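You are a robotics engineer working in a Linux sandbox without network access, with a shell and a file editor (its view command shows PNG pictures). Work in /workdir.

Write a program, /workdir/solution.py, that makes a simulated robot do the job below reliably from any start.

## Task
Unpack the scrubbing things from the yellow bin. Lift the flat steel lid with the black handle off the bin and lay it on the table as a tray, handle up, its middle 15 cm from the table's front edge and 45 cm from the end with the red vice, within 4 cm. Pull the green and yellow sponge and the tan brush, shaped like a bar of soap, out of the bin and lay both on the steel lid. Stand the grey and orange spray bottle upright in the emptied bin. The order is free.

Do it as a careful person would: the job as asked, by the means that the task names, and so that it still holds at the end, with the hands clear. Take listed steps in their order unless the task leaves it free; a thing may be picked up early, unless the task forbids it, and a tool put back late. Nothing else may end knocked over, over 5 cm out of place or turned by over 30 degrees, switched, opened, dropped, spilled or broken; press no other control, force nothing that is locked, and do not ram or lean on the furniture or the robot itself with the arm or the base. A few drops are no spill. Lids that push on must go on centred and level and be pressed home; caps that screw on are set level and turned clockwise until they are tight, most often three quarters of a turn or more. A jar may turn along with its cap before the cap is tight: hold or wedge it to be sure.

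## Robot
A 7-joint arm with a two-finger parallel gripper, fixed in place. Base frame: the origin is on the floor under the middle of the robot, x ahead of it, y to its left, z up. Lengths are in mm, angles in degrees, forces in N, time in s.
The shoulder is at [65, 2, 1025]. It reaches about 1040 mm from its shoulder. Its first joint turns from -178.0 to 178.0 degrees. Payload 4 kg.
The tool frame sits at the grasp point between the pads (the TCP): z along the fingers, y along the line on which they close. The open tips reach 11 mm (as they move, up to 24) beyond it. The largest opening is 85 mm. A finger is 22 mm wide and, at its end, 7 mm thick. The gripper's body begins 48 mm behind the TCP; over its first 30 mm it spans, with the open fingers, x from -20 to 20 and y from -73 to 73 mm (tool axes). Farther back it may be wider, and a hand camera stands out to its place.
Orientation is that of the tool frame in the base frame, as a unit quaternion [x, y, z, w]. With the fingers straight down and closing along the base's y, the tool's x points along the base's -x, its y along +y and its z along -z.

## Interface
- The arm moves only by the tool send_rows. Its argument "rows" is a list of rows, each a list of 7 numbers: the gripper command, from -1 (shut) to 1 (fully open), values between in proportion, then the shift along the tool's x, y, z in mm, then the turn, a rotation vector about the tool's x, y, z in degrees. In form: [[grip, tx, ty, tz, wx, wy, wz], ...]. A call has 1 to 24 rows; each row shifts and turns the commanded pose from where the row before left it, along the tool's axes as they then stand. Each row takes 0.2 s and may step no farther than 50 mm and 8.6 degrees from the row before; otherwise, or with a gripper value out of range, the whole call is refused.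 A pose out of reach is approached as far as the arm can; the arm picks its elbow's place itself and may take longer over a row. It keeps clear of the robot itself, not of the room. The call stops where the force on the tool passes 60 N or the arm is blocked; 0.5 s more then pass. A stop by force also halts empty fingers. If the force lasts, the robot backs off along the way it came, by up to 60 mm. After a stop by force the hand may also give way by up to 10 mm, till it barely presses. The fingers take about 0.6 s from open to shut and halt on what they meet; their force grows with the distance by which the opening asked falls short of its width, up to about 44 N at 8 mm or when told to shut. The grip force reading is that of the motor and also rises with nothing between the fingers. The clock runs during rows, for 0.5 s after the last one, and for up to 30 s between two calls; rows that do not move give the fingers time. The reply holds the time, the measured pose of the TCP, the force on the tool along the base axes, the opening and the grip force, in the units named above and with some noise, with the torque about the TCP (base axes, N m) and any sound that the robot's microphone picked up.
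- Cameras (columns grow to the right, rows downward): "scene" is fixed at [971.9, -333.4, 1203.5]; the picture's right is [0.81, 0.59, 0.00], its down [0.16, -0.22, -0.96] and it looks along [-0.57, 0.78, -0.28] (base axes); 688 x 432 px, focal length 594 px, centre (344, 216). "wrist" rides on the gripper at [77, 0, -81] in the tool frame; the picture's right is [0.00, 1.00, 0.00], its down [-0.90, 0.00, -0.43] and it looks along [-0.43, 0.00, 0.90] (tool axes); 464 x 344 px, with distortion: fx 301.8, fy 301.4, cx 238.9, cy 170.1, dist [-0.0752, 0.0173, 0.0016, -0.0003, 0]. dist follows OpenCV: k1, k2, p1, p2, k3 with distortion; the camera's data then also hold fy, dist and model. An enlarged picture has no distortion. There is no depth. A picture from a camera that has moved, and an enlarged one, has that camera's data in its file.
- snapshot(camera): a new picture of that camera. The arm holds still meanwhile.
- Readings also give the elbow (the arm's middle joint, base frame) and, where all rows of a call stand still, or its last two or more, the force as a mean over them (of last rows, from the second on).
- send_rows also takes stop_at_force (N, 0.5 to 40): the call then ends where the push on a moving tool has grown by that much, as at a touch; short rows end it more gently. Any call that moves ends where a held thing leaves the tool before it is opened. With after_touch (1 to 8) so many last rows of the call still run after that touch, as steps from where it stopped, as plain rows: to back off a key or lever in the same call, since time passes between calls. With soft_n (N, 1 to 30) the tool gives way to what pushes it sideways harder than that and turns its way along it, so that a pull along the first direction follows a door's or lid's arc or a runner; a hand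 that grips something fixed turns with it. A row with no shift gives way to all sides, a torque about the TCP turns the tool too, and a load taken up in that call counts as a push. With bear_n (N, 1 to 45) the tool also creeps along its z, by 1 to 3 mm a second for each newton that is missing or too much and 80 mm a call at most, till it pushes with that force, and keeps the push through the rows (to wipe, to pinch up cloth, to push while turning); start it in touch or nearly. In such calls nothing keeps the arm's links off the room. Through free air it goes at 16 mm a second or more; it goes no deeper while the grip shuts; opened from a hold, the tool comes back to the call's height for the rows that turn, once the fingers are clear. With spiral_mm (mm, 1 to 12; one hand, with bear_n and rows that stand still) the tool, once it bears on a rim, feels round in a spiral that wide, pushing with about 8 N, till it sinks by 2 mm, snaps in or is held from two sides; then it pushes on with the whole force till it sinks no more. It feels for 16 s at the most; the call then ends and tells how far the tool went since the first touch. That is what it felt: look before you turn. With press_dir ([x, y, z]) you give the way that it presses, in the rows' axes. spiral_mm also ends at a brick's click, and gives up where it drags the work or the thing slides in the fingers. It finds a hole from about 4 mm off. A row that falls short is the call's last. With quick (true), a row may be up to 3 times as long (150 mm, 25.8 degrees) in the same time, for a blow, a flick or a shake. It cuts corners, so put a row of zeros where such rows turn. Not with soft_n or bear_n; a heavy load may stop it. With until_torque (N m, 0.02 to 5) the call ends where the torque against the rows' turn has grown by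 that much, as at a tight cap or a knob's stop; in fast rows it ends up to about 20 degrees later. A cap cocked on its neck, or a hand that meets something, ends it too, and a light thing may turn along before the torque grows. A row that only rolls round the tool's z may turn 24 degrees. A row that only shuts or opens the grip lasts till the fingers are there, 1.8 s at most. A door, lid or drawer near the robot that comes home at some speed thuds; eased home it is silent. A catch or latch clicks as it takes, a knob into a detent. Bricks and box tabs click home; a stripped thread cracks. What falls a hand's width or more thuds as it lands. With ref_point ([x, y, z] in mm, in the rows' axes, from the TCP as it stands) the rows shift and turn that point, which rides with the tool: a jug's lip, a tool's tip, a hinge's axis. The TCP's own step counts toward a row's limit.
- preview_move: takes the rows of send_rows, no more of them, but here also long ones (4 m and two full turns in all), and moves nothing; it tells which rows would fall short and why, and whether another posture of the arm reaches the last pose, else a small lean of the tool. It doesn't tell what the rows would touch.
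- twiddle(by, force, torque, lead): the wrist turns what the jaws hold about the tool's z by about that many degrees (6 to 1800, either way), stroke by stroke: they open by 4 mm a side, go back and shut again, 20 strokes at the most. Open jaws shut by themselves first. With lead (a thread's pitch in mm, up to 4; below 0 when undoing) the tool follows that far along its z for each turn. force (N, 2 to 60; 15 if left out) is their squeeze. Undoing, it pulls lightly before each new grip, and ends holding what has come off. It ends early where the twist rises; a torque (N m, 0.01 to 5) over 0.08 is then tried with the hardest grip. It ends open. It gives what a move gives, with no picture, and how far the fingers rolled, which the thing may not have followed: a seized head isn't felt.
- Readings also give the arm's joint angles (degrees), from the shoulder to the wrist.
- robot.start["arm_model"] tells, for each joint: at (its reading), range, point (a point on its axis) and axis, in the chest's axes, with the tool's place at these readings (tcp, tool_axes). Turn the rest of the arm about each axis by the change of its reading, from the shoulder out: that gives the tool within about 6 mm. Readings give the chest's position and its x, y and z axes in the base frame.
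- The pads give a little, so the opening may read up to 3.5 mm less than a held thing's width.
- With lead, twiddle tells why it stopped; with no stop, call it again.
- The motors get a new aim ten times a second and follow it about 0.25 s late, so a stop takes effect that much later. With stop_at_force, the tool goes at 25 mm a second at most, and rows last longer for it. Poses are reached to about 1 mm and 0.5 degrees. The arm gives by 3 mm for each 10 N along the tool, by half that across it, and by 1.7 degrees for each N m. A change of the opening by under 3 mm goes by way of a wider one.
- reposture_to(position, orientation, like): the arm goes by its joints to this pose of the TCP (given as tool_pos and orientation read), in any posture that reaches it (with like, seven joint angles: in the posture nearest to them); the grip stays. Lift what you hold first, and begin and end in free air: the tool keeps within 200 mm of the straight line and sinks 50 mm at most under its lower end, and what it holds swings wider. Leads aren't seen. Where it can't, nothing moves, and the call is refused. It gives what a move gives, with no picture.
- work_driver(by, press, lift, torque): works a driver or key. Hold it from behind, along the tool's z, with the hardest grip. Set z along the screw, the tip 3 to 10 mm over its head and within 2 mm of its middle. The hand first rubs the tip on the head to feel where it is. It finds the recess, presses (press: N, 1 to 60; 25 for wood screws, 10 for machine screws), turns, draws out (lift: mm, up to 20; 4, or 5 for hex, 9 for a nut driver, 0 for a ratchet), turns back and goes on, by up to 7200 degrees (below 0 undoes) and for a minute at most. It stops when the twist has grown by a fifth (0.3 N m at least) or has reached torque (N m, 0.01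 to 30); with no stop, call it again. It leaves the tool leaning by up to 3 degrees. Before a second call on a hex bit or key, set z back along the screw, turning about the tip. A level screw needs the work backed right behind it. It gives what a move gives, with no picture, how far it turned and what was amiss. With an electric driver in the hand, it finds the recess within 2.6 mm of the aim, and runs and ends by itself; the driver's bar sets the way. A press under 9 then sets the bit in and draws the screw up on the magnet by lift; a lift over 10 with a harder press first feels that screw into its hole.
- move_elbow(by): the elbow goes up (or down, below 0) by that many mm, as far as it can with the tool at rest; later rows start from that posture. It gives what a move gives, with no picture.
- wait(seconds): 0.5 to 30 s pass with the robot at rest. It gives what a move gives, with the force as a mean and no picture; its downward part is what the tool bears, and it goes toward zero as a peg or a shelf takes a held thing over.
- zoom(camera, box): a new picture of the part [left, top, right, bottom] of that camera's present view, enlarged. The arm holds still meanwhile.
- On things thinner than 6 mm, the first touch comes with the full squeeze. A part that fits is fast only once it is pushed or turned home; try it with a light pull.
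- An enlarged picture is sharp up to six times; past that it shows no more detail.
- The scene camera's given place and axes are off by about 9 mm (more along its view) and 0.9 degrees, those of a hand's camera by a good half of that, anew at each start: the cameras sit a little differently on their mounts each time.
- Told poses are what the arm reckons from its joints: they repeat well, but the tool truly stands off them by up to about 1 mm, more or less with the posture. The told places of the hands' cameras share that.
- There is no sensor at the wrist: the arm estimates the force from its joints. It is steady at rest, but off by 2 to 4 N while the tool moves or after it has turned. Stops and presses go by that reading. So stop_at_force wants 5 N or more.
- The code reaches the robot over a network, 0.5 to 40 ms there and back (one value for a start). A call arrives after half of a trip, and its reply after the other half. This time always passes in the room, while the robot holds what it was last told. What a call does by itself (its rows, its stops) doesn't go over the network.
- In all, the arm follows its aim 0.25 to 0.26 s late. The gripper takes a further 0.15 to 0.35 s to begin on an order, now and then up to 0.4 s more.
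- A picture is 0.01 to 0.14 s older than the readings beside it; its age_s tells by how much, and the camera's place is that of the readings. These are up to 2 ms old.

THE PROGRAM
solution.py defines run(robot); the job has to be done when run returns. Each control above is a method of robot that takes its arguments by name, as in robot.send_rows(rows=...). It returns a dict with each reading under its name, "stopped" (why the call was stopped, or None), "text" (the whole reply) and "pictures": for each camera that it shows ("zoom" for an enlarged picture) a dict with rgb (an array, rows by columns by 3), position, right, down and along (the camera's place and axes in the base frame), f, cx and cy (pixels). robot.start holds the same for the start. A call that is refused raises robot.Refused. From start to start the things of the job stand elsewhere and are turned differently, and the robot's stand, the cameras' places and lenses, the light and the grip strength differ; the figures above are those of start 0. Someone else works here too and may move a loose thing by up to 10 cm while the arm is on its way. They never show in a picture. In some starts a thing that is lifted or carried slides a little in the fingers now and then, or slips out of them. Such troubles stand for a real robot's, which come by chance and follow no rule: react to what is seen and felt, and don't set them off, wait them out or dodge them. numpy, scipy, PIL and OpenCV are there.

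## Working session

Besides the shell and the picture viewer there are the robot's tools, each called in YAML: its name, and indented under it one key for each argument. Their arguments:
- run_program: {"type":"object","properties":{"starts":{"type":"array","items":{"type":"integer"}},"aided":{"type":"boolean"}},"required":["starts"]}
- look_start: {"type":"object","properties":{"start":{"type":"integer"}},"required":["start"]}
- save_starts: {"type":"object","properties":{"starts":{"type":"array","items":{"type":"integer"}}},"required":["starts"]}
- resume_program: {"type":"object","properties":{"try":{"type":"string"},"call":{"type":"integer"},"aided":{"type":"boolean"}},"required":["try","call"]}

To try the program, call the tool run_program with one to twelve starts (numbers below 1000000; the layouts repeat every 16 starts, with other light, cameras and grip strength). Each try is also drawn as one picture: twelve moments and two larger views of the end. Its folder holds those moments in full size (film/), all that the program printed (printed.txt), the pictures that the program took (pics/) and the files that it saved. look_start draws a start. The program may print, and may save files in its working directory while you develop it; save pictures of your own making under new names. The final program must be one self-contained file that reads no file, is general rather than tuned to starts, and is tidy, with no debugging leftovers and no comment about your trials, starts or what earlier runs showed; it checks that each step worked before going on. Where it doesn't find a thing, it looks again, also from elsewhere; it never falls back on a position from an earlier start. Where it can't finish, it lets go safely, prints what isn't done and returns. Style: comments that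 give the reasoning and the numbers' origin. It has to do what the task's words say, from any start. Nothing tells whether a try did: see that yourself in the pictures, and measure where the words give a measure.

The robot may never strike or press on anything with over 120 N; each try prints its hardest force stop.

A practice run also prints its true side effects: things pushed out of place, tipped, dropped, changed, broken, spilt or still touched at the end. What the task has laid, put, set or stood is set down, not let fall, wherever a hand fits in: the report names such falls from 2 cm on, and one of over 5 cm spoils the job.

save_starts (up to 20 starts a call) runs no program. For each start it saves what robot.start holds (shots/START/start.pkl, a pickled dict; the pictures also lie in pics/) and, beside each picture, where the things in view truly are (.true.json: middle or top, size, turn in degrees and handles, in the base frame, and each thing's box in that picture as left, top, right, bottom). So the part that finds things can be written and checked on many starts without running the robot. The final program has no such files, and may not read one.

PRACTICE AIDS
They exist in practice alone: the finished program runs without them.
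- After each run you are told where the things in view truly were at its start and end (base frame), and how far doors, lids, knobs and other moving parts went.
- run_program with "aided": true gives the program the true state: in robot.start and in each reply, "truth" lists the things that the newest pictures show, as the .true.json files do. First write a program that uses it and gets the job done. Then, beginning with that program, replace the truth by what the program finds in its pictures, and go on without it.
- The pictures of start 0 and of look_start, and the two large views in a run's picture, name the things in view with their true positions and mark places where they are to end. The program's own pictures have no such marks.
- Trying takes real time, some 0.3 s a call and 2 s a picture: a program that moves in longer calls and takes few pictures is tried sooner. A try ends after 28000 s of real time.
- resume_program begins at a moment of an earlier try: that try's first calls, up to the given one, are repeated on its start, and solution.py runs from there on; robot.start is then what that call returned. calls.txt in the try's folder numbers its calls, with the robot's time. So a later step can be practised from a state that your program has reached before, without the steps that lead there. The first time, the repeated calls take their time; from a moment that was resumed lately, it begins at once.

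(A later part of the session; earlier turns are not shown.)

View /workdir/runs/002_start1/pics/000_scene.png

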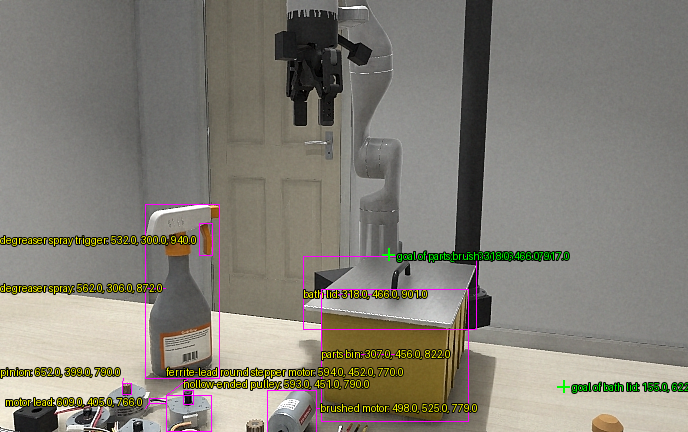

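```bash
cd /workdir; python3 -c "
import pickle, json, numpy as np
seen=set()
for i in range(16):
  for c in ['scene','wrist']:
    t=json.load(open(f'shots/{i}/pics/000_{c}.true.json'))
    for k in t:
        if k not in ('things','time_s'): print(k,t[k])
    for th in t['things']:
        if th['name'] not in seen:
            seen.add(th['name']); print(i,th)
"
```

```text
0 {'name': 'bath lid', 'centre': [469.0, 413.0, 901.0], 'size': [262.0, 168.0, 31.0], 'yaw': -56.0, 'tilt': 0, 'foot_top_z': [885.0, 916.0], 'handles': [[469.0, 413.0, 911.0]], 'box': [293, 227, 414, 290]}
0 {'name': 'sponge', 'centre': [503.0, 363.0, 780.0], 'corners': [[523.0, 413.0, 767.0], [449.0, 363.0, 767.0], [482.0, 313.0, 767.0], [557.0, 363.0, 781.0]], 'top_z': 796.0, 'box': [322, 314, 383, 326]}
0 {'name': 'parts brush', 'centre': [447.0, 446.0, 781.0], 'size': [95.0, 36.0, 34.0], 'yaw': -56.0, 'tilt': 0, 'foot_top_z': [764.0, 798.0], 'box': [342, 288, 364, 315]}
0 {'name': 'degreaser spray', 'centre': [779.0, 207.0, 872.0], 'size': [99.0, 52.0, 225.0], 'yaw': 163.0, 'tilt': 0, 'foot_top_z': [760.0, 985.0], 'box': [438, 277, 542, 432]}
1 {'name': 'table front strip', 'top': [445.0, 304.0, 760.0], 'size': [1200.0, 230.0], 'yaw': -45.0}
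1 {'name': 'degreaser spray trigger', 'centre': [532.0, 300.0, 940.0], 'handles': [[525.0, 299.0, 935.0]], 'moves': 'turns', 'axis': [0.2, -0.98, 0.0], 'pivot': [536.0, 301.0, 963.0], 'now': -0.0, 'shut_open': [0.0, 20.0], 'box': [199, 223, 212, 255]}
1 {'name': 'parts bin', 'centre': [307.0, 456.0, 822.0], 'size': [150.0, 235.0, 125.0], 'yaw': -47.0, 'tilt': 0, 'foot_top_z': [760.0, 885.0], 'handles': [[223.0, 379.0, 825.0]], 'box': [321, 289, 468, 421]}
1 {'name': 'hollow-ended pulley', 'centre': [593.0, 451.0, 790.0], 'moves': 'turns', 'axis': [0.0, 0.0, 1.0], 'pivot': [593.0, 451.0, 781.0], 'now': 0.0, 'shut_open': [0.0, 360.0], 'box': [183, 390, 193, 404]}
1 {'name': 'brushed motor', 'centre': [498.0, 525.0, 779.0], 'size': [37.0, 37.0, 61.0], 'yaw': 136.0, 'tilt': 90, 'foot_top_z': [760.0, 797.0], 'box': [267, 390, 316, 432]}
1 {'name': 'five-way motor plug', 'centre': [585.0, 421.0, 764.0], 'size': [14.0, 8.0, 15.0], 'yaw': 32.0, 'tilt': 90, 'foot_top_z': [760.0, 768.0]}
1 {'name': 'motor lead', 'centre': [609.0, 405.0, 766.0], 'corners': [[629.0, 406.0, 773.0], [589.0, 415.0, 764.0], [591.0, 412.0, 764.0], [624.0, 402.0, 770.0]], 'top_z': 773.0, 'box': [149, 398, 166, 403]}
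1 {'name': 'ferrite-lead round stepper motor', 'centre': [594.0, 452.0, 770.0], 'size': [57.0, 44.0, 21.0], 'yaw': -46.0, 'tilt': 0, 'foot_top_z': [760.0, 781.0], 'box': [166, 395, 211, 431]}
1 {'name': 'pinion', 'centre': [652.0, 399.0, 790.0], 'moves': 'turns', 'axis': [0.0, 0.0, 1.0], 'pivot': [652.0, 399.0, 783.0], 'now': -0.0, 'shut_open': [0.0, 360.0], 'box': [122, 383, 131, 394]}
11 {'name': 'brass-pinion round stepper motor', 'centre': [615.0, 435.0, 771.0], 'size': [56.0, 45.0, 23.0], 'yaw': -101.0, 'tilt': 0, 'foot_top_z': [760.0, 783.0], 'box': [194, 247, 216, 262]}
11 {'name': 'phase wire', 'centre': [415.0, 600.0, 767.0], 'corners': [[430.0, 620.0, 777.0], [430.0, 620.0, 777.0], [398.0, 578.0, 761.0], [398.0, 578.0, 761.0]], 'top_z': 778.0, 'box': [184, 305, 211, 312]}
12 {'name': 'rubber stamp', 'centre': [311.0, 707.0, 794.0], 'size': [56.0, 26.0, 68.0], 'yaw': -45.0, 'tilt': 0, 'foot_top_z': [760.0, 828.0], 'box': [136, 326, 168, 376]}
```

```bash
cd /workdir; mkdir -p dev; cat > dev/base.py <<'EOF'
import numpy as np, cv2, pickle, json
from scipy.spatial.transform import Rotation as Rot

def down(yaw, lean=0.0):
    """tool x at azimuth yaw, fingers down; lean>0 raises the camera side"""
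    c,s=np.cos(np.radians(yaw)),np.sin(np.radians(yaw))
    R=np.array([[c,s,0],[s,-c,0],[0,0,-1.]])
    return R@Rot.from_euler('y',lean,degrees=True).as_matrix()

class Arm:
    def __init__(s,robot):
        s.r=robot; s.last=robot.start; s.grip=1.0; s.n=0; s.log=[]
    @property
    def p(s): return np.array(s.last['tool_pos'],float)
    @property
    def R(s): return Rot.from_quat(s.last['orientation']).as_matrix()
    def send(s,rows,**k):
        s.last=s.r.send_rows(rows=[[float(x) for x in r] for r in rows],**k)
        return s.last
    def rows(s,p1,R1,step=35,turn=8):
        p0,R0=s.p,s.R
        rv=Rot.from_matrix(R0.T@R1).as_rotvec()
        n=int(max(1,np.ceil(np.linalg.norm(p1-p0)/step),np.ceil(np.degrees(np.linalg.norm(rv))/turn)))
        out=[]
        for i in range(n):
            Ri=R0@Rot.from_rotvec(rv*i/n).as_matrix()
            out.append([s.grip,*(Ri.T@(p1-p0)/n),*np.degrees(rv/n)])
        return out
    def go(s,p1,R1=None,step=35,turn=8,**k):
        if R1 is None: R1=s.R
        rows=s.rows(np.array(p1,float),R1,step,turn)
        for i in range(0,len(rows),24):
            s.send(rows[i:i+24],**k)
            if s.last['stopped']: print('STOP',s.last['stopped']); break
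        s.show('go')
    def show(s,t=''):
        l=s.last
        print(t,l['time_s'],l['tool_pos'],'F',l['contact_force'],'T',l['wrist_torque'],'w',l['gripper_width'],l['finger_force'],l['joint angles'])
    def setgrip(s,g):
        s.grip=g; s.send([[g,0,0,0,0,0,0]]*3); s.show('grip')
    def snap(s,cam='wrist',box=None,name=''):
        r=s.r.snapshot(camera=cam) if box is None else s.r.zoom(camera=cam,box=[float(b) for b in box])
        p=list(r['pictures'].values())[0] if len(r['pictures'])==1 else r['pictures'][cam if box is None else 'zoom']
        s.log.append(dict(name=name,pic=p,last={k:v for k,v in s.last.items() if k!='pictures'},truth=r.get('truth')))
        return r
    def save(s): pickle.dump(s.log,open('log.pkl','wb'))
def proj(c,P):
    d=np.array(P,float)-c['position']
    z=d@c['along']
    return np.array([c['cx']+c['f']*(d@c['right'])/z,c['cy']+c['f']*(d@c['down'])/z])
def thing(tr,name):
    if isinstance(tr,dict): tr=tr['things']
    for t in tr:
        if t['name']==name: return t
EOF
cat > dev/e1.py <<'EOF'
def run(robot):
    a=Arm(robot)
    print(robot.start.keys()); print(robot.start['truth'])
    sc=robot.start['pictures']['scene']
    az=np.degrees(np.arctan2(sc['right'][1],sc['right'][0]))
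    P=np.array([620,30,1020.])
    a.go(P+[0,0,100],down(az+90))
    a.go(P)
    print(a.last['text']); print(a.last['pictures'].keys())
    def z(name):
        u=proj(sc,a.p+[0,0,85])
        r=a.snap('scene',[max(0,u[0]-200),max(0,u[1]-150),u[0]+200,u[1]+150],name)
        return r
    r=z('front85'); print(r['text'], r.keys())
    for g in (0.65,0.3,0,-1):
        a.setgrip(g); z('front%g'%g); a.snap('wrist',None,'w%g'%g)
    a.setgrip(1)
    a.go(P,down(az)); z('side')
    a.go(P,down(az-90)); z('back')
    a.save()
EOF
cat dev/base.py dev/e1.py > solution.py
```

```text
(no output)
```

run_program:
  starts: [0]
  aided: true

```text
start 0: the program ran to its end; ended at 17 s after 20 calls; force stops 0; side effects: none; picture: runs/003_start0/film.png
truly, at the start (base frame, mm): bath lid middle [469.0, 413.0, 901.0], turned -56.0 degrees; sponge middle [503.0, 363.0, 780.0]; parts brush middle [447.0, 446.0, 781.0], turned -56.0 degrees; degreaser spray middle [779.0, 207.0, 872.0], turned 163.0 degrees
truly, at the end (base frame, mm): bath lid middle [469.0, 413.0, 901.0], turned -56.0 degrees; sponge middle [503.0, 363.0, 780.0]; parts brush middle [447.0, 446.0, 781.0], turned -56.0 degrees; degreaser spray middle [779.0, 207.0, 872.0], turned 163.0 degrees; motor bin top [478.0, 400.0, 764.0], turned 34.0 degrees; degreaser spray trigger middle [808.0, 198.0, 940.0], turned to -0.0 degrees (shut 0.0, open 20.0)
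truly, parts that move: degreaser spray trigger turns from 0 (shut) to 20 (open) degrees: -0 at the start, -0 to -0 on the way, -0 at the end
', 'joint angles', 'elbow', 'chest position', 'chest axes', 'truth', 'pictures', 'arm_model'])
[{'name': 'bath lid', 'centre': [469.0, 413.0, 901.0], 'size': [262.0, 168.0, 31.0], 'yaw': -56.0, 'tilt': 0, 'foot_top_z': [885.0, 916.0], 'handles': [[469.0, 413.0, 911.0]]}, {'name': 'sponge', 'centre': [503.0, 363.0, 780.0], 'corners': [[523.0, 413.0, 767.0], [449.0, 363.0, 767.0], [482.0, 313.0, 767.0], [557.0, 363.0, 781.0]], 'top_z': 796.0}, {'name': 'parts brush', 'centre': [447.0, 446.0, 781.0], 'size': [95.0, 36.0, 34.0], 'yaw': -56.0, 'tilt': 0, 'foot_top_z': [764.0, 798.0]}, {'name': 'degreaser spray', 'centre': [779.0, 207.0, 872.0], 'size': [99.0, 52.0, 225.0], 'yaw': 163.0, 'tilt': 0, 'foot_top_z': [760.0, 985.0]}]
go 2.3 [619.9, 29.5, 1119.0] F [2.6, 0.3, -0.4] T [-0.03, 0.54, 0.0] w 85.3 0.0 [161.9, -44.9, 117.9, 41.6, 41.0, 108.3, 106.2]
go 3.4 [620.4, 30.2, 1021.1] F [2.5, -0.2, -0.3] T [0.21, 0.56, -0.06] w 85.3 0.1 [155.6, -46.1, 119.4, 61.5, 38.9, 91.0, 100.6]
time_s: 3.4
tool_pos: [620.4, 30.2, 1021.1]
orientation: [0.452, 0.892, 0.0, 0.001]
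contact_force: [2.5, -0.2, -0.3]
wrist_torque: [0.21, 0.56, -0.06]
gripper_width: 85.3
finger_force: 0.1
joint angles: [155.6, -46.1, 119.4, 61.5, 38.9, 91.0, 100.6]
elbow: [339.0, -109.9, 1320.9]
joints allow a turn about the tool's z of: [290.0, -80.0]
chest position: [0.2, -0.1, 1024.8]
chest axes: [[1.0, 0.0, 0.0], [0.0, 1.0, 0.0], [0.0, 0.0, 1.0]]
dict_keys([])
1.44 times; it has an f, cx and cy of its own dict_keys(['stopped', 'text', '1.44 times; it has an f, cx and cy of its own', 'truth', 'pictures'])
grip 4.7 [620.4, 30.2, 1021.2] F [3.0, 0.4, 0.1] T [0.1, 0.63, -0.05] w 70.4 0.0 [155.6, -46.1, 119.4, 61.5, 38.9, 91.0, 100.6]
grip 6.3 [620.4, 30.2, 1021.1] F [4.0, 0.2, -0.4] T [0.12, 0.79, -0.04] w 55.2 0.0 [155.6, -46.1, 119.4, 61.5, 38.9, 91.0, 100.6]
grip 7.8 [620.4, 30.2, 1021.1] F [3.3, -0.1, -0.7] T [0.17, 0.69, -0.07] w 42.4 0.1 [155.6, -46.1, 119.4, 61.5, 38.9, 91.0, 100.6]
grip 9.5 [620.4, 30.2, 1021.1] F [3.1, -0.1, -1.6] T [0.17, 0.68, -0.08] w 0.0 35.5 [155.6, -46.1, 119.4, 61.5, 38.9, 91.0, 100.6]
grip 11.5 [620.4, 30.2, 1021.1] F [3.0, -1.3, -1.5] T [0.35, 0.64, -0.08] w 85.3 0.0 [155.6, -46.1, 119.4, 61.5, 38.9, 91.0, 100.6]
go 14.5 [620.1, 30.0, 1019.8] F [5.1, 0.9, -2.4] T [-0.12, 1.15, -0.23] w 85.3 0.2 [161.9, -40.4, 139.3, 61.4, 25.0, 86.1, 19.1]
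go 17.4 [620.9, 30.0, 1019.5] F [4.7, 1.1, -2.3] T [-0.27, 0.91, -0.1] w 85.3 0.0 [161.9, -40.6, 139.0, 61.3, 25.4, 86.1, -70.9]
```

```bash
cd /workdir; ls runs/003_start0 runs/003_start0/pics; cat runs/003_start0/calls.txt | head -30; python3 -c "
import pickle, numpy as np, cv2
L=pickle.load(open('runs/003_start0/log.pkl','rb'))
for l in L: print(l['name'],l['pic']['rgb'].shape,{k:v for k,v in l['pic'].items() if k!='rgb'})
d={l['name']:l['pic']['rgb'] for l in L}
cv2.imwrite('tmp/a.png',np.vstack([np.hstack([d['front85'],d['side']]),np.hstack([d['front0.3'],d['back']])])[:,:,::-1])
"
```

```text
runs/003_start0:
calls.txt
film
film.png
log.pkl
pics
printed.txt
solution.py

runs/003_start0/pics:
000_scene.json
000_scene.png
000_wrist.json
000_wrist.png
003_zoom.json
003_zoom.png
005_zoom.json
005_zoom.png
006_wrist.json
006_wrist.png
009_zoom.json
009_zoom.png
010_wrist.json
010_wrist.png
012_zoom.json
012_zoom.png
013_wrist.json
013_wrist.png
015_zoom.json
015_zoom.png
016_wrist.json
016_wrist.png
020_zoom.json
020_zoom.png
023_zoom.json
023_zoom.png
1 2.3 s send_rows
2 3.4 s send_rows
3 3.4 s zoom
4 4.7 s send_rows
5 4.7 s zoom
6 4.7 s snapshot
7 6.3 s send_rows
8 6.3 s zoom
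9 6.3 s snapshot
10 7.8 s send_rows
11 7.8 s zoom
12 7.8 s snapshot
13 9.5 s send_rows
14 9.5 s zoom
15 9.5 s snapshot
16 11.5 s send_rows
17 14.5 s send_rows
18 14.5 s zoom
19 17.4 s send_rows
20 17.4 s zoom
front85 (432, 688, 3) {'position': array([ 971.9, -333.4, 1203.5]), 'right': array([0.8069, 0.5907, 0.    ]), 'down': array([ 0.1627, -0.2223, -0.9613]), 'along': array([-0.5679,  0.7756, -0.2755]), 'f': 854.6, 'cx': 459.8, 'cy': 290.6, 'age_s': 0.031}
front0.65 (432, 688, 3) {'position': array([ 971.9, -333.4, 1203.5]), 'right': array([0.8069, 0.5907, 0.    ]), 'down': array([ 0.1627, -0.2223, -0.9613]), 'along': array([-0.5679,  0.7756, -0.2755]), 'f': 854.6, 'cx': 459.8, 'cy': 290.7, 'age_s': 0.016}
w0.65 (344, 464, 3) {'position': array([ 574.9,   92. , 1103.4]), 'right': array([0.8083, 0.5887, 0.0015]), 'down': array([ 0.5307, -0.7298,  0.431 ]), 'along': array([ 0.2549, -0.3475, -0.9023]), 'f': 301.8, 'cx': 238.9, 'cy': 170.1, 'fy': 301.4, 'dist': array([-0.0752,  0.0173,  0.0016, -0.0003,  0.    ]), 'model': 'radial', 'age_s': 0.036}
front0.3 (432, 688, 3) {'position': array([ 971.9, -333.4, 1203.5]), 'right': array([0.8069, 0.5907, 0.    ]), 'down': array([ 0.1627, -0.2223, -0.9613]), 'along': array([-0.5679,  0.7756, -0.2755]), 'f': 854.6, 'cx': 459.8, 'cy': 290.6, 'age_s': 0.031}
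w0.3 (344, 464, 3) {'position': array([ 574.9,   92. , 1103.4]), 'right': array([0.8083, 0.5887, 0.0015]), 'down': array([ 0.5307, -0.7298,  0.4309]), 'along': array([ 0.2548, -0.3475, -0.9024]), 'f': 301.8, 'cx': 238.9, 'cy': 170.1, 'fy': 301.4, 'dist': array([-0.0752,  0.0173,  0.0016, -0.0003,  0.    ]), 'model': 'radial', 'age_s': 0.031}
front0 (432, 688, 3) {'position': array([ 971.9, -333.4, 1203.5]), 'right': array([0.8069, 0.5907, 0.    ]), 'down': array([ 0.1627, -0.2223, -0.9613]), 'along': array([-0.5679,  0.7756, -0.2755]), 'f': 854.6, 'cx': 459.8, 'cy': 290.6, 'age_s': 0.036}
w0 (344, 464, 3) {'position': array([ 574.9,   92. , 1103.4]), 'right': array([0.8083, 0.5888, 0.0015]), 'down': array([ 0.5307, -0.7298,  0.4309]), 'along': array([ 0.2549, -0.3475, -0.9024]), 'f': 301.8, 'cx': 238.9, 'cy': 170.1, 'fy': 301.4, 'dist': array([-0.0752,  0.0173,  0.0016, -0.0003,  0.    ]), 'model': 'radial', 'age_s': 0.036}
front-1 (432, 688, 3) {'position': array([ 971.9, -333.4, 1203.5]), 'right': array([0.8069, 0.5907, 0.    ]), 'down': array([ 0.1627, -0.2223, -0.9613]), 'along': array([-0.5679,  0.7756, -0.2755]), 'f': 854.6, 'cx': 459.8, 'cy': 290.6, 'age_s': 0.021}
w-1 (344, 464, 3) {'position': array([ 574.9,   92. , 1103.4]), 'right': array([0.8083, 0.5888, 0.0015]), 'down': array([ 0.5308, -0.7298,  0.4309]), 'along': array([ 0.2549, -0.3474, -0.9024]), 'f': 301.8, 'cx': 238.9, 'cy': 170.1, 'fy': 301.4, 'dist': array([-0.0752,  0.0173,  0.0016, -0.0003,  0.    ]), 'model': 'radial', 'age_s': 0.031}
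side (432, 688, 3) {'position': array([ 971.9, -333.4, 1203.5]), 'right': array([0.8069, 0.5907, 0.    ]), 'down': array([ 0.1627, -0.2223, -0.9613]), 'along': array([-0.5679,  0.7756, -0.2755]), 'f': 854.6, 'cx': 460.2, 'cy': 288.4, 'age_s': 0.032}
back (432, 688, 3) {'position': array([ 971.9, -333.4, 1203.5]), 'right': array([0.8069, 0.5907, 0.    ]), 'down': array([ 0.1627, -0.2223, -0.9613]), 'along': array([-0.5679,  0.7756, -0.2755]), 'f': 854.6, 'cx': 459.2, 'cy': 287.9, 'age_s': 0.036}
```

View /workdir/tmp/a.png

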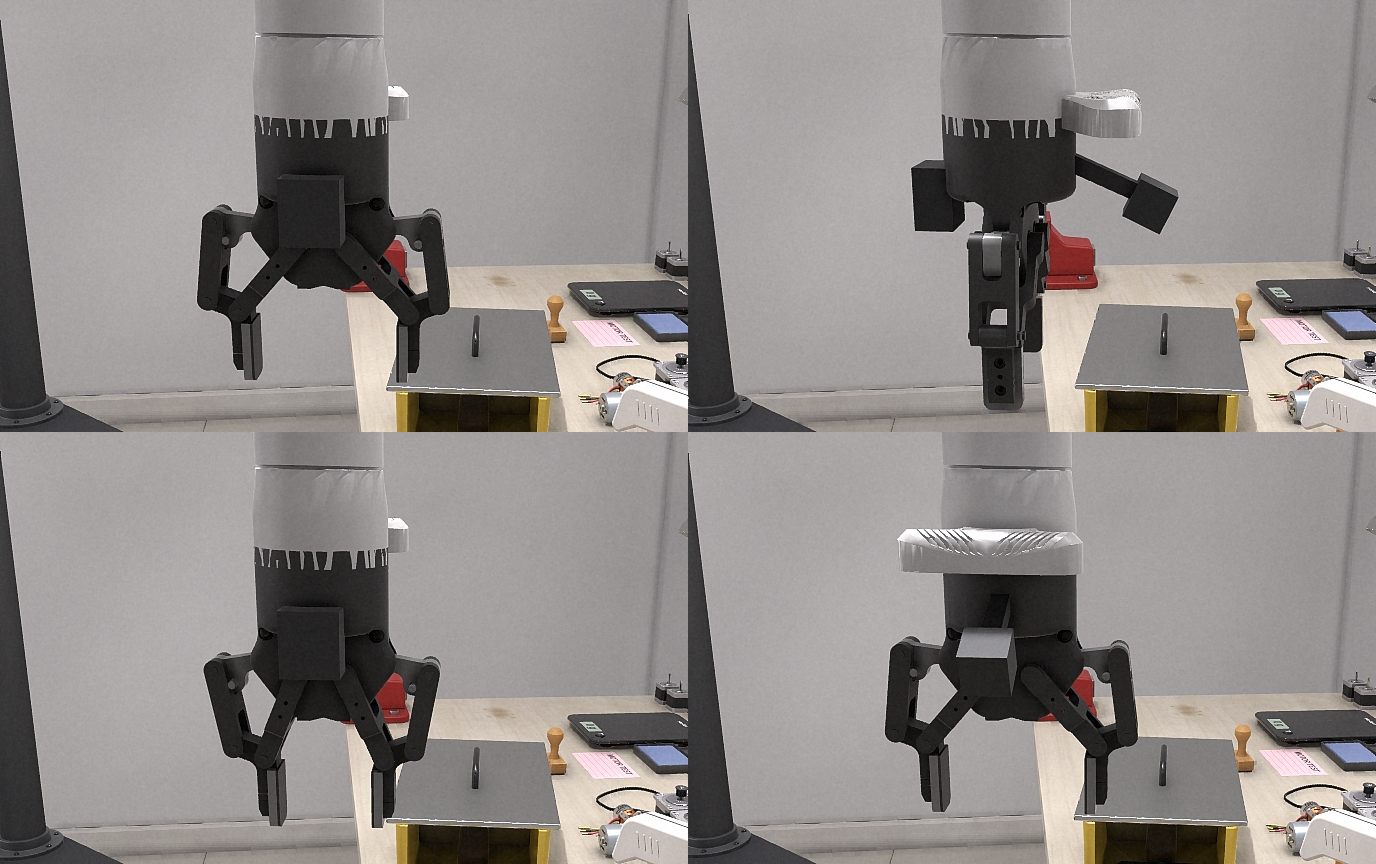

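```bash
cd /workdir; cat > tmp/rect.py <<'EOF'
import pickle, numpy as np, cv2
from scipy.spatial.transform import Rotation as Rot
L=pickle.load(open('runs/003_start0/log.pkl','rb'))
d={l['name']:l for l in L}
def rect(name,ax):
    l=d[name]; c=l['pic']; R=Rot.from_quat(l['last']['orientation']).as_matrix(); p=np.array(l['last']['tool_pos'])
    s=2.4
    a,z=np.meshgrid(np.arange(-110,120,1/s),np.arange(-190,40,1/s))
    P=p+a[...,None]*R[:,ax]+z[...,None]*R[:,2]-c['position']
    w=P@c['along']; u=c['cx']+c['f']*(P@c['right'])/w; v=c['cy']+c['f']*(P@c['down'])/w
    im=cv2.remap(c['rgb'],u.astype('f4'),v.astype('f4'),cv2.INTER_CUBIC)
    im=(255*(im/255.)**0.6).astype('u1')
    for k in range(-100,120,20):
        x=int((k+110)*s); cv2.line(im,(x,0),(x,999),(255,0,0) if k==0 else (0,160,255),1); cv2.putText(im,str(k),(x+1,10),0,.35,(255,0,0))
    for k in range(-180,40,20):
        y=int((k+190)*s); cv2.line(im,(0,y),(999,y),(255,0,0) if k==0 else (0,160,255),1); cv2.putText(im,str(k),(0,y-1),0,.35,(255,0,0))
    return im
cv2.imwrite('tmp/a.png',np.vstack([np.hstack([rect('side',0),rect('front85',1)]),np.hstack([rect('front0.65',1),rect('front0.3',1)])])[:,:,::-1])
EOF
python3 tmp/rect.py
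```

```text
(no output)
```

View /workdir/tmp/a.png

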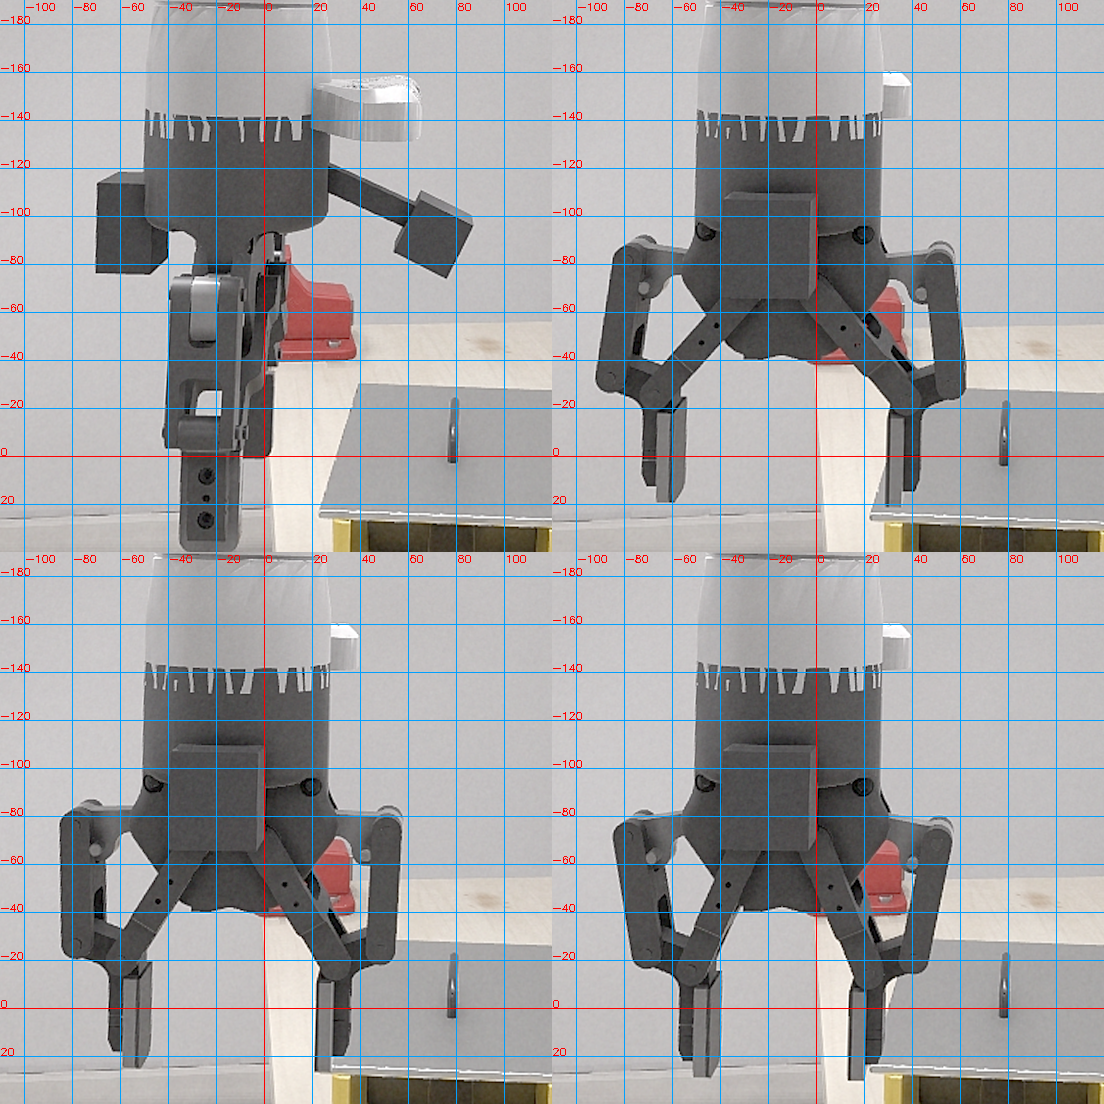

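```bash
cd /workdir; cat >> dev/base.py <<'EOF'
def quat(R): return [float(x) for x in Rot.from_matrix(R).as_quat()]
def polar(r,az,z): return np.array([60+r*np.cos(np.radians(az)),r*np.sin(np.radians(az)),z])
CAM=np.array([77,0,-81.]); CAM_ALONG=np.array([-0.429,0,0.9033])
def view(target,yaw,lean,dist):
    R=down(yaw,lean)
    return np.array(target,float)-R@CAM_ALONG*dist-R@CAM, R
EOF
cat > dev/e2.py <<'EOF'
def run(robot):
    a=Arm(robot)
    tr=robot.start['truth']
    lid=thing(tr,'bath lid'); bot=thing(tr,'degreaser spray')
    print(down(0,20))
    p,R=polar(450,45,1200),down(45)
    a.last=robot.reposture_to(position=list(p),orientation=quat(R),like=[45,15,0,70,0,90,0]); a.show('rep')
    print(a.last['text'])
    r=a.snap(name='s0'); print(r['truth'])
    r=robot.preview_move(rows=[[1,300,0,0,0,0,0]]); print(r)
    r=robot.preview_move(rows=[[1,50,0,0,0,0,0]]); print(r)
    for az in (45,90,105,5):
        a.go(polar(530,az,1200),down(az,25)); r=a.snap(name='s%d'%az)
    a.snap('wrist',[0,0,464,344],'fullzoom')
    b=np.array(bot['centre'])
    a.go(*view(b+[0,0,60],20,45,300)); a.snap(name='bot')
    sc=robot.start['pictures']['scene']
    u=proj(sc,b+[0,0,60]); a.snap('scene',[u[0]-110,u[1]-70,u[0]+110,u[1]+70],'botz')
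    c=np.array(lid['centre'])
    a.go(*view(c,34,25,330)); a.snap(name='lid')
    a.go([c[0],c[1],1000],down(-56)); a.snap(name='lid2')
    a.setgrip(0)
    a.go([c[0],c[1],917],step=20); a.snap(name='lid3')
    u=proj(sc,c); a.snap('scene',[u[0]-100,u[1]-60,u[0]+100,u[1]+130],'lidz')
    a.setgrip(-1); a.snap(name='lid4')
    a.last=robot.wait(seconds=0.5); a.show('wait')
    a.go([c[0],c[1],950],step=10)
    a.last=robot.wait(seconds=0.5); a.show('wait'); a.snap(name='lid5')
    a.snap('scene',[u[0]-100,u[1]-60,u[0]+100,u[1]+130],'lidz2')
    strip=[thing(l['truth'],'table front strip') for l in a.log if l['truth']]
    strip=[s for s in strip if s]; print(strip[:1])
    g=np.array(strip[0]['top'])+[155-445,622-304,0] if strip else np.array([226,658,760])
    a.go([g[0],g[1],950],down(-45),step=25); a.go([g[0],g[1],810],step=25)
    a.go([g[0],g[1],780],step=5,stop_at_force=6); print(a.last['text'])
    a.last=robot.wait(seconds=0.5); a.show('wait')
    a.setgrip(0); a.go([g[0],g[1],1000]); a.setgrip(1); a.snap(name='lid6')
    b=np.array([478,400,800.])
    a.go(*view(b,-56,25,350)); r=a.snap(name='bin'); print(r['truth'])
    a.snap('wrist',[82,50,382,280],'binz')
    a.go(*view(b,34,25,350)); a.snap(name='bin2')
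    a.snap('scene',[u[0]-100,u[1]-60,u[0]+100,u[1]+130],'binz2')
    a.save()
EOF
cat dev/base.py dev/e2.py > solution.py
```

```text
(no output)
```

run_program:
  starts: [0]
  aided: true

```text
start 0: the program ran to its end; ended at 59 s after 45 calls; force stops 0; side effects: none; picture: runs/004_start0/film.png
truly, at the start (base frame, mm): bath lid middle [469.0, 413.0, 901.0], turned -56.0 degrees; sponge middle [503.0, 363.0, 780.0]; parts brush middle [447.0, 446.0, 781.0], turned -56.0 degrees; degreaser spray middle [779.0, 207.0, 872.0], turned 163.0 degrees
truly, at the end (base frame, mm): bath lid middle [227.0, 692.0, 776.0], turned -46.0 degrees; table front strip top [516.0, 375.0, 760.0], turned -45.0 degrees; sponge middle [503.0, 363.0, 780.0]; parts brush middle [447.0, 446.0, 781.0], turned -56.0 degrees; degreaser spray middle [779.0, 207.0, 872.0], turned 163.0 degrees; motor bin top [478.0, 400.0, 764.0], turned 34.0 degrees; parts bin middle [478.0, 400.0, 822.0], turned 34.0 degrees; hollow-ended pulley middle [664.0, 521.0, 790.0], turned to 0.0 degrees (shut 0.0, open 360.0); brushed motor middle [569.0, 596.0, 779.0], turned 136.0 degrees; five-way motor plug middle [656.0, 492.0, 764.0], turned 32.0 degrees; motor lead middle [679.0, 476.0, 766.0]; ferrite-lead round stepper motor middle [665.0, 522.0, 770.0], turned -46.0 degrees; phase wire middle [521.0, 635.0, 767.0]; phase wire middle [518.0, 638.0, 766.0]; phase wire middle [514.0, 642.0, 765.0]; brass-pinion round stepper motor middle [721.0, 471.0, 771.0], turned -101.0 degrees
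truly, parts that move: degreaser spray trigger turns from 0 (shut) to 20 (open) degrees: -0 at the start, -0 to -0 on the way, -0 at the end; pinion turns from 0 (shut) to 360 (open) degrees: -0 at the start, -0 to -0 on the way, -0 at the end; tester power key slides from 0 (shut) to 2 (open) mm: -0 at the start, -0 to -0 on the way, -0 at the end; tester speed dial turns from 0 (shut) to 120 (open) degrees: 0 at the start, 0 to 0 on the way, 0 at the end; tester run key slides from 0 (shut) to 2 (open) mm: -0 at the start, -0 to -0 on the way, -0 at the end; end-stop lever turns from 0 (shut) to 8 (open) degrees: -0 at the start, -0 to -0 on the way, -0 at the end; hollow-ended pulley turns from 0 (shut) to 360 (open) degrees: 0 at the start, 0 to 0 on the way, 0 at the end; motor bell turns from 0 (shut) to 360 (open) degrees: 0.1 at the start, 0.1 to 0.1 on the way, 0.1 at the end
es': [[227.0, 692.0, 786.0]]}, {'name': 'table front strip', 'top': [516.0, 375.0, 760.0], 'size': [1200.0, 230.0], 'yaw': -45.0}, {'name': 'sponge', 'centre': [503.0, 363.0, 780.0], 'corners': [[523.0, 413.0, 767.0], [449.0, 363.0, 767.0], [482.0, 313.0, 767.0], [557.0, 363.0, 781.0]], 'top_z': 796.0}, {'name': 'parts brush', 'centre': [447.0, 446.0, 781.0], 'size': [95.0, 36.0, 34.0], 'yaw': -56.0, 'tilt': 0, 'foot_top_z': [764.0, 798.0]}, {'name': 'degreaser spray', 'centre': [779.0, 207.0, 872.0], 'size': [99.0, 52.0, 225.0], 'yaw': 163.0, 'tilt': 0, 'foot_top_z': [760.0, 985.0]}, {'name': 'motor bin', 'top': [478.0, 400.0, 764.0], 'size': [136.0, 221.0], 'yaw': 34.0}, {'name': 'parts bin', 'centre': [478.0, 400.0, 822.0], 'size': [150.0, 235.0, 125.0], 'yaw': 34.0, 'tilt': 0, 'foot_top_z': [760.0, 885.0], 'handles': [[542.0, 305.0, 825.0]]}, {'name': 'brushed motor', 'centre': [569.0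, 596.0, 779.0], 'size': [37.0, 37.0, 61.0], 'yaw': 136.0, 'tilt': 90, 'foot_top_z': [760.0, 797.0]}, {'name': 'hollow-ended pulley', 'centre': [664.0, 521.0, 790.0], 'moves': 'turns', 'axis': [0.0, 0.0, 1.0], 'pivot': [664.0, 521.0, 781.0], 'now': 0.0, 'shut_open': [0.0, 360.0]}, {'name': 'five-way motor plug', 'centre': [656.0, 492.0, 764.0], 'size': [14.0, 8.0, 15.0], 'yaw': 32.0, 'tilt': 90, 'foot_top_z': [760.0, 768.0]}, {'name': 'phase wire', 'centre': [521.0, 635.0, 767.0], 'corners': [[536.0, 656.0, 777.0], [536.0, 656.0, 777.0], [504.0, 614.0, 761.0], [504.0, 614.0, 761.0]], 'top_z': 778.0}, {'name': 'phase wire', 'centre': [518.0, 638.0, 766.0], 'corners': [[536.0, 656.0, 775.0], [536.0, 656.0, 775.0], [498.0, 620.0, 761.0], [498.0, 620.0, 761.0]], 'top_z': 775.0}, {'name': 'ferrite-lead round stepper motor', 'centre': [665.0, 522.0, 770.0], 'size': [57.0, 44.0, 21.0], 'yaw': -46.0, 'tilt': 0, 'foot_top_z': [760.0, 781.0]}, {'name': 'phase wire', 'centre': [514.0, 642.0, 765.0], 'corners': [[536.0, 656.0, 772.0], [492.0, 626.0, 762.0], [492.0, 626.0, 762.0], [536.0, 656.0, 772.0]], 'top_z': 772.0}, {'name': 'motor lead', 'centre': [679.0, 476.0, 766.0], 'corners': [[700.0, 477.0, 773.0], [660.0, 486.0, 764.0], [662.0, 483.0, 764.0], [695.0, 472.0, 770.0]], 'top_z': 773.0}, {'name': 'pinion', 'centre': [723.0, 470.0, 790.0], 'moves': 'turns', 'axis': [0.0, 0.0, 1.0], 'pivot': [723.0, 470.0, 783.0], 'now': -0.0, 'shut_open': [0.0, 360.0]}]
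go 58.9 [451.3, 381.5, 1044.3] F [0.0, 1.0, -0.2] T [-0.2, 0.04, -0.25] w 84.8 0.1 [1.2, 41.0, -83.9, 90.9, 62.1, 70.9, -57.7]
```

```bash
cd /workdir; cut -c1-420 runs/004_start0/printed.txt; cat > dev/mont.py <<'EOF'
import pickle, numpy as np, cv2, sys
def mont(ims,cols,out='tmp/a.png',scale=1):
    h=max(i.shape[0] for i in ims); w=max(i.shape[1] for i in ims)
    ims=[np.pad(i if i.ndim==3 else np.dstack([i]*3),((0,h-i.shape[0]),(0,w-i.shape[1]),(0,0))) for i in ims]
    while len(ims)%cols: ims.append(np.zeros_like(ims[0]))
    m=np.vstack([np.hstack(ims[i:i+cols]) for i in range(0,len(ims),cols)])
    if scale!=1: m=cv2.resize(m,None,fx=scale,fy=scale,interpolation=cv2.INTER_AREA)
    cv2.imwrite(out,m[:,:,::-1])
def lab(im,t):
    im=im.copy(); cv2.putText(im,str(t),(3,16),0,.55,(255,0,0),2); return im
if __name__=='__main__':
    L=pickle.load(open(sys.argv[1]+'/log.pkl','rb'))
    names=sys.argv[3:]
    mont([lab(l['pic']['rgb'],l['name']) for l in L if not names or l['name'] in names],int(sys.argv[2]))
EOF
python3 dev/mont.py runs/004_start0 3 s0 s45 s90 s105 s5 fullzoom bot lid lid2 lid3 lid4 lid5
```

```text
[[ 0.93969262  0.          0.34202014]
 [ 0.         -1.          0.        ]
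 [ 0.34202014  0.         -0.93969262]]
rep 7.7 [378.4, 318.8, 1199.9] F [4.5, 1.1, -2.5] T [-0.01, 1.02, -0.17] w 85.3 0.0 [49.7, 20.8, 8.8, 52.4, -3.2, 107.1, 2.5]
time_s: 7.7
tool_pos: [378.4, 318.8, 1199.9]
orientation: [0.924, 0.383, -0.001, 0.0]
contact_force: [4.5, 1.1, -2.5]
wrist_torque: [-0.01, 1.02, -0.17]
gripper_width: 85.3
finger_force: 0.0
joint angles: [49.7, 20.8, 8.8, 52.4, -3.2, 107.1, 2.5]
elbow: [161.0, 111.0, 1418.1]
chest position: [0.2, -0.1, 1024.8]
chest axes: [[1.0, 0.0, 0.0], [0.0, 1.0, 0.0], [0.0, 0.0, 1.0]]
[{'name': 'bath lid', 'centre': [469.0, 413.0, 901.0], 'size': [262.0, 168.0, 31.0], 'yaw': -56.0, 'tilt': 0, 'foot_top_z': [885.0, 916.0], 'handles': [[469.0, 413.0, 911.0]]}, {'name': 'sponge', 'centre': [503.0, 363.0, 780.0], 'corners': [[523.0, 413.0, 767.0], [449.0, 363.0, 767.0], [482.0, 313.0, 767.0], [557.0, 363.0, 781.0]], 'top_z': 796.0}, {'name': 'parts brush', 'centre': [447.0, 446.0, 781.0], 'size': [95.
{'stopped': None, 'text': 'would fall short: row 1 (row 1: joint 6 at its end (1 is at the shoulder); short by 218.0 mm and 0.0 degrees; no clear posture reaches the last pose from here)', 'would fall short': 'row 1 (row 1: joint 6 at its end (1 is at the shoulder); short by 218.0 mm and 0.0 degrees; no clear posture reaches the last pose from here)', 'truth': [{'name': 'bath lid', 'centre': [469.0, 413.0, 901.0], 's
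{'stopped': None, 'text': 'every row is in reach', 'every row is in reach': '', 'truth': [{'name': 'bath lid', 'centre': [469.0, 413.0, 901.0], 'size': [262.0, 168.0, 31.0], 'yaw': -56.0, 'tilt': 0, 'foot_top_z': [885.0, 916.0], 'handles': [[469.0, 413.0, 911.0]]}, {'name': 'sponge', 'centre': [503.0, 363.0, 780.0], 'corners': [[523.0, 413.0, 767.0], [449.0, 363.0, 767.0], [482.0, 313.0, 767.0], [557.0, 363.0, 781.0]
go 9.0 [434.2, 373.9, 1199.9] F [5.9, 2.5, -3.9] T [-0.05, 0.99, 0.05] w 85.3 0.0 [50.6, 12.0, 7.8, 70.0, -2.4, 73.4, 2.0]
go 12.0 [60.4, 530.5, 1199.4] F [3.6, 3.5, -1.1] T [-0.25, 0.71, 0.19] w 85.3 0.0 [77.8, 12.8, -16.5, 69.7, 5.4, 72.8, -3.4]
go 14.2 [-77.3, 512.3, 1200.3] F [4.0, 1.0, 0.5] T [-0.05, 0.78, 0.1] w 85.3 0.0 [75.0, 16.3, -43.4, 68.7, 15.8, 74.4, -10.9]
go 22.7 [587.8, 45.6, 1202.3] F [6.1, 2.7, -3.7] T [-0.26, 1.01, -0.3] w 85.3 0.2 [-34.9, 45.2, -109.7, 67.6, 68.5, 101.5, -40.3]
go 24.6 [687.4, 174.4, 1104.0] F [6.0, 3.8, -2.6] T [-0.32, 0.75, -0.48] w 85.3 0.1 [-29.0, 58.3, -103.4, 88.5, 91.1, 71.0, -49.3]
go 27.9 [442.0, 392.3, 1123.3] F [6.3, 3.4, -3.5] T [-0.33, 1.1, -0.09] w 85.3 0.1 [5.9, 46.3, -99.5, 78.6, 68.9, 91.6, -56.5]
go 30.8 [468.2, 413.6, 1000.7] F [5.2, 1.1, -1.7] T [-0.11, 1.2, 0.07] w 85.3 0.1 [20.7, 56.7, -75.7, 55.6, 54.8, 98.1, -130.7]
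grip 33.3 [468.5, 413.4, 1000.8] F [6.0, 1.7, -2.1] T [-0.16, 1.24, 0.07] w 42.4 0.0 [20.7, 56.7, -75.6, 55.5, 54.8, 98.1, -130.6]
go 34.8 [469.0, 414.1, 917.4] F [5.8, -0.9, -2.4] T [0.03, 1.27, -0.01] w 42.4 0.0 [18.2, 61.7, -73.7, 65.3, 57.6, 88.6, -135.1]
grip 36.5 [468.9, 414.0, 917.8] F [5.7, 0.1, -0.3] T [-0.21, 1.08, -0.01] w 7.6 44.0 [18.0, 61.5, -73.7, 65.7, 57.7, 88.2, -135.2]
wait 37.5 [468.9, 414.1, 917.8] F [6.0, 0.0, -0.4] T [-0.18, 1.09, 0.01] w 7.6 43.5 [18.0, 61.5, -73.7, 65.7, 57.7, 88.2, -135.2]
go 38.9 [468.0, 412.7, 949.5] F [4.4, 0.7, -3.6] T [0.03, 0.92, -0.14] w 7.6 43.9 [18.6, 59.0, -73.8, 62.8, 55.5, 91.1, -133.5]
wait 39.9 [468.2, 412.6, 949.1] F [4.4, 0.3, -4.1] T [0.07, 0.93, -0.11] w 7.6 44.1 [18.6, 59.1, -73.8, 62.8, 55.6, 91.1, -133.5]
[{'name': 'table front strip', 'top': [516.0, 375.0, 760.0], 'size': [1200.0, 230.0], 'yaw': -45.0}]
go 43.5 [240.5, 674.1, 950.2] F [5.3, 1.0, -4.5] T [-0.18, 0.98, -0.09] w 7.6 43.9 [74.0, 71.5, -62.7, 3.7, 61.9, 106.4, -123.1]
go 45.5 [225.2, 692.4, 810.0] F [6.0, 0.8, -4.9] T [-0.01, 1.23, -0.09] w 7.6 43.8 [67.5, 78.2, -62.1, 25.2, 60.2, 89.2, -135.3]
STOP stopped in row 7: the force on the tool changed by as much as was asked; the commanded pose now lies on the row's line, as far along as the tool got
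go 47.3 [226.8, 693.0, 792.9] F [-0.3, 0.2, 0.4] T [0.01, -0.01, 0.2] w 7.6 43.7 [67.2, 79.2, -61.3, 26.0, 59.9, 87.4, -135.5]
time_s: 47.3
tool_pos: [226.8, 693.0, 792.9]
orientation: [0.922, -0.388, 0.001, -0.003]
contact_force: [-0.3, 0.2, 0.4]
wrist_torque: [0.01, -0.01, 0.2]
gripper_width: 7.6
finger_force: 43.7
joint angles: [67.2, 79.2, -61.3, 26.0, 59.9, 87.4, -135.5]
elbow: [228.1, 377.2, 1109.2]
joints allow a turn about the tool's z of: [40.0, -310.0]
chest position: [0.2, -0.1, 1024.8]
chest axes: [[1.0, 0.0, 0.0], [0.0, 1.0, 0.0], [0.0, 0.0, 1.0]]
stopped in row 7: the force on the tool changed by as much as was asked; the commanded pose now lies on the row's line, as far along as the tool got
wait 48.3 [225.8, 692.3, 792.6] F [0.2, 0.4, -0.2] T [0.09, 0.14, 0.17] w 7.6 44.3 [67.0, 79.1, -61.3, 26.5, 59.8, 87.2, -135.8]
grip 50.0 [225.8, 692.3, 792.6] F [0.7, 1.1, 0.3] T [-0.09, 0.12, 0.13] w 42.4 0.1 [67.0, 79.1, -61.3, 26.5, 59.8, 87.2, -135.8]
go 51.5 [225.8, 692.2, 909.4] F [-0.1, 0.0, 0.9] T [-0.04, 0.04, 0.0] w 42.4 0.1 [76.5, 75.2, -58.0, 1.3, 57.9, 103.5, -123.2]
grip 53.2 [225.9, 692.0, 909.3] F [-0.5, 0.5, 0.4] T [-0.09, -0.01, 0.01] w 84.8 0.1 [76.4, 75.2, -58.0, 1.4, 57.9, 103.5, -123.3]
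go 56.0 [459.5, 427.3, 1042.9] F [-1.1, 1.7, -2.2] T [-0.41, -0.27, -0.03] w 84.8 0.1 [45.4, 54.4, -50.3, 37.3, 59.9, 113.5, -123.6]
[{'name': 'bath lid', 'centre': [227.0, 692.0, 776.0], 'size': [262.0, 168.0, 31.0], 'yaw': -46.0, 'tilt': 0, 'foot_top_z': [760.0, 791.0], 'handles': [[227.0, 692.0, 786.0]]}, {'name': 'table front strip', 'top': [516.0, 375.0, 760.0], 'size': [1200.0, 230.0], 'yaw': -45.0}, {'name': 'sponge', 'centre': [503.0, 363.0, 780.0], 'corners': [[523.0, 413.0, 767.0], [449.0, 363.0, 767.0], [482.0, 313.0, 767.0], [557.0, 36
go 58.9 [451.3, 381.5, 1044.3] F [0.0, 1.0, -0.2] T [-0.2, 0.04, -0.25] w 84.8 0.1 [1.2, 41.0, -83.9, 90.9, 62.1, 70.9, -57.7]
```

View /workdir/tmp/a.png

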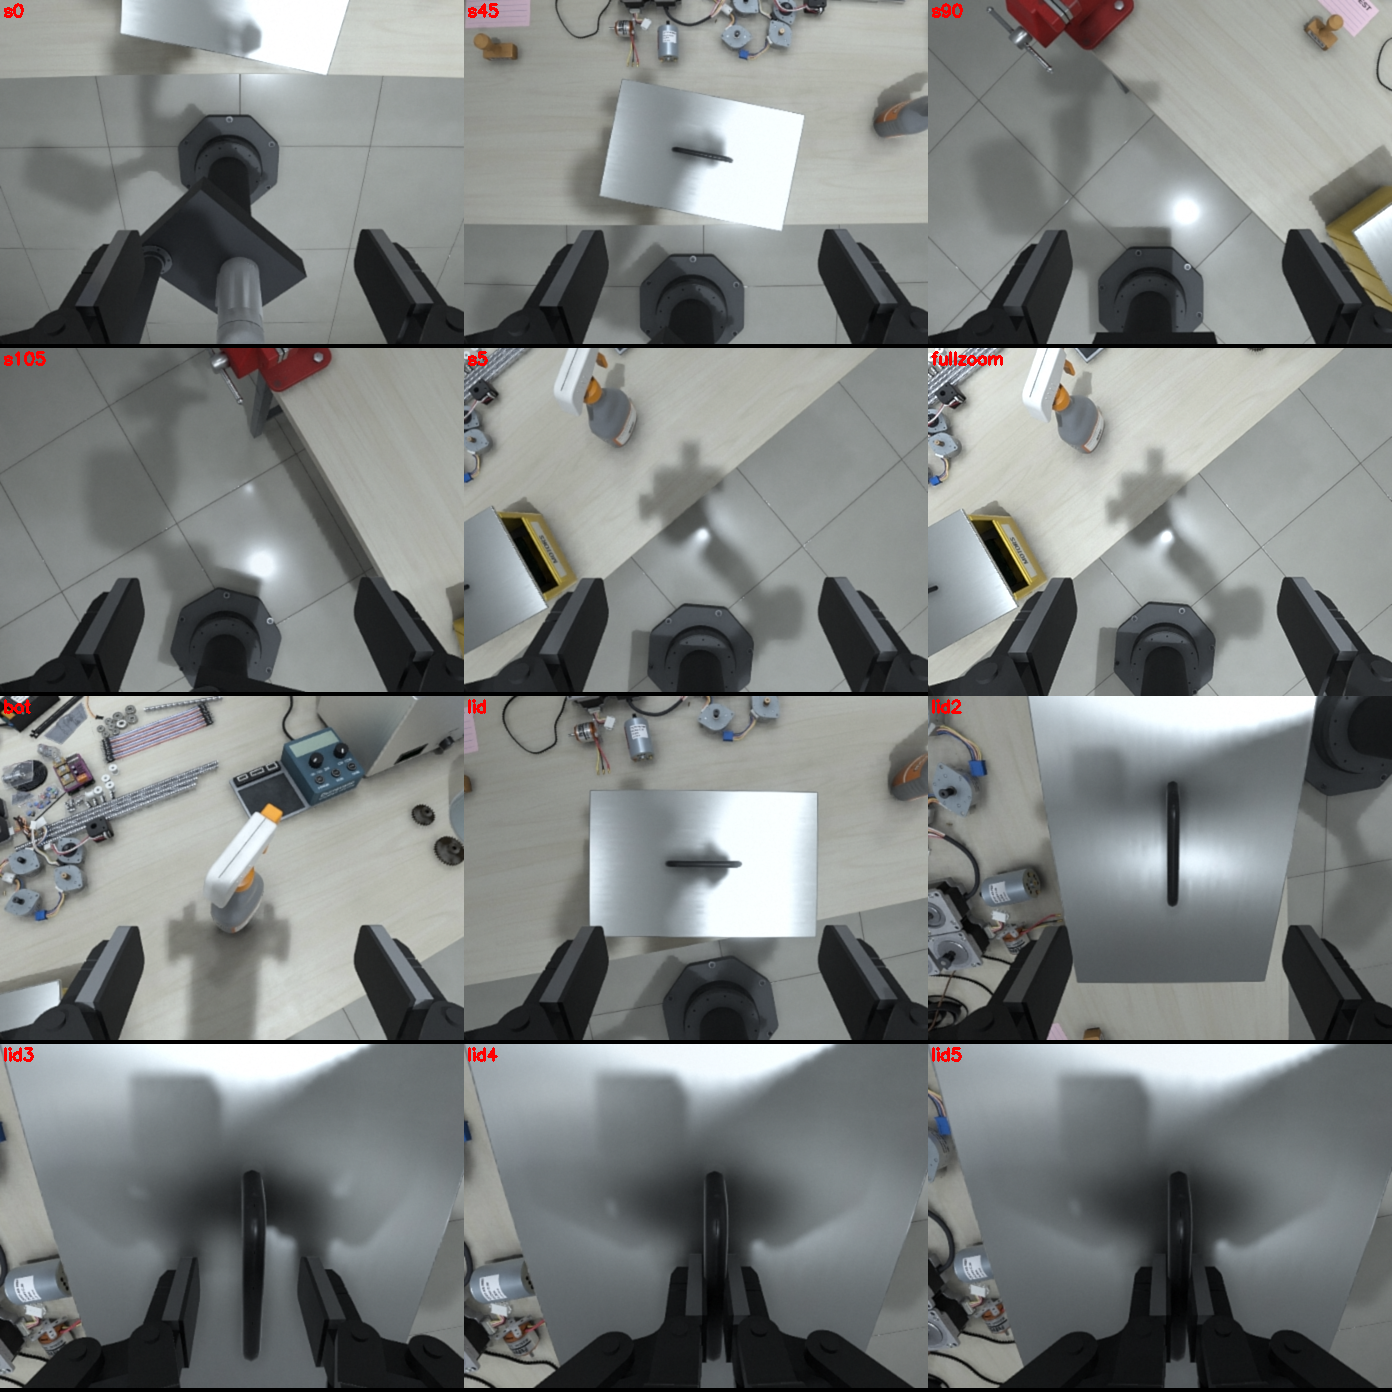

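```bash
cd /workdir; python3 dev/mont.py runs/004_start0 2 botz lidz bin binz bin2 binz2
```

```text
(no output)
```

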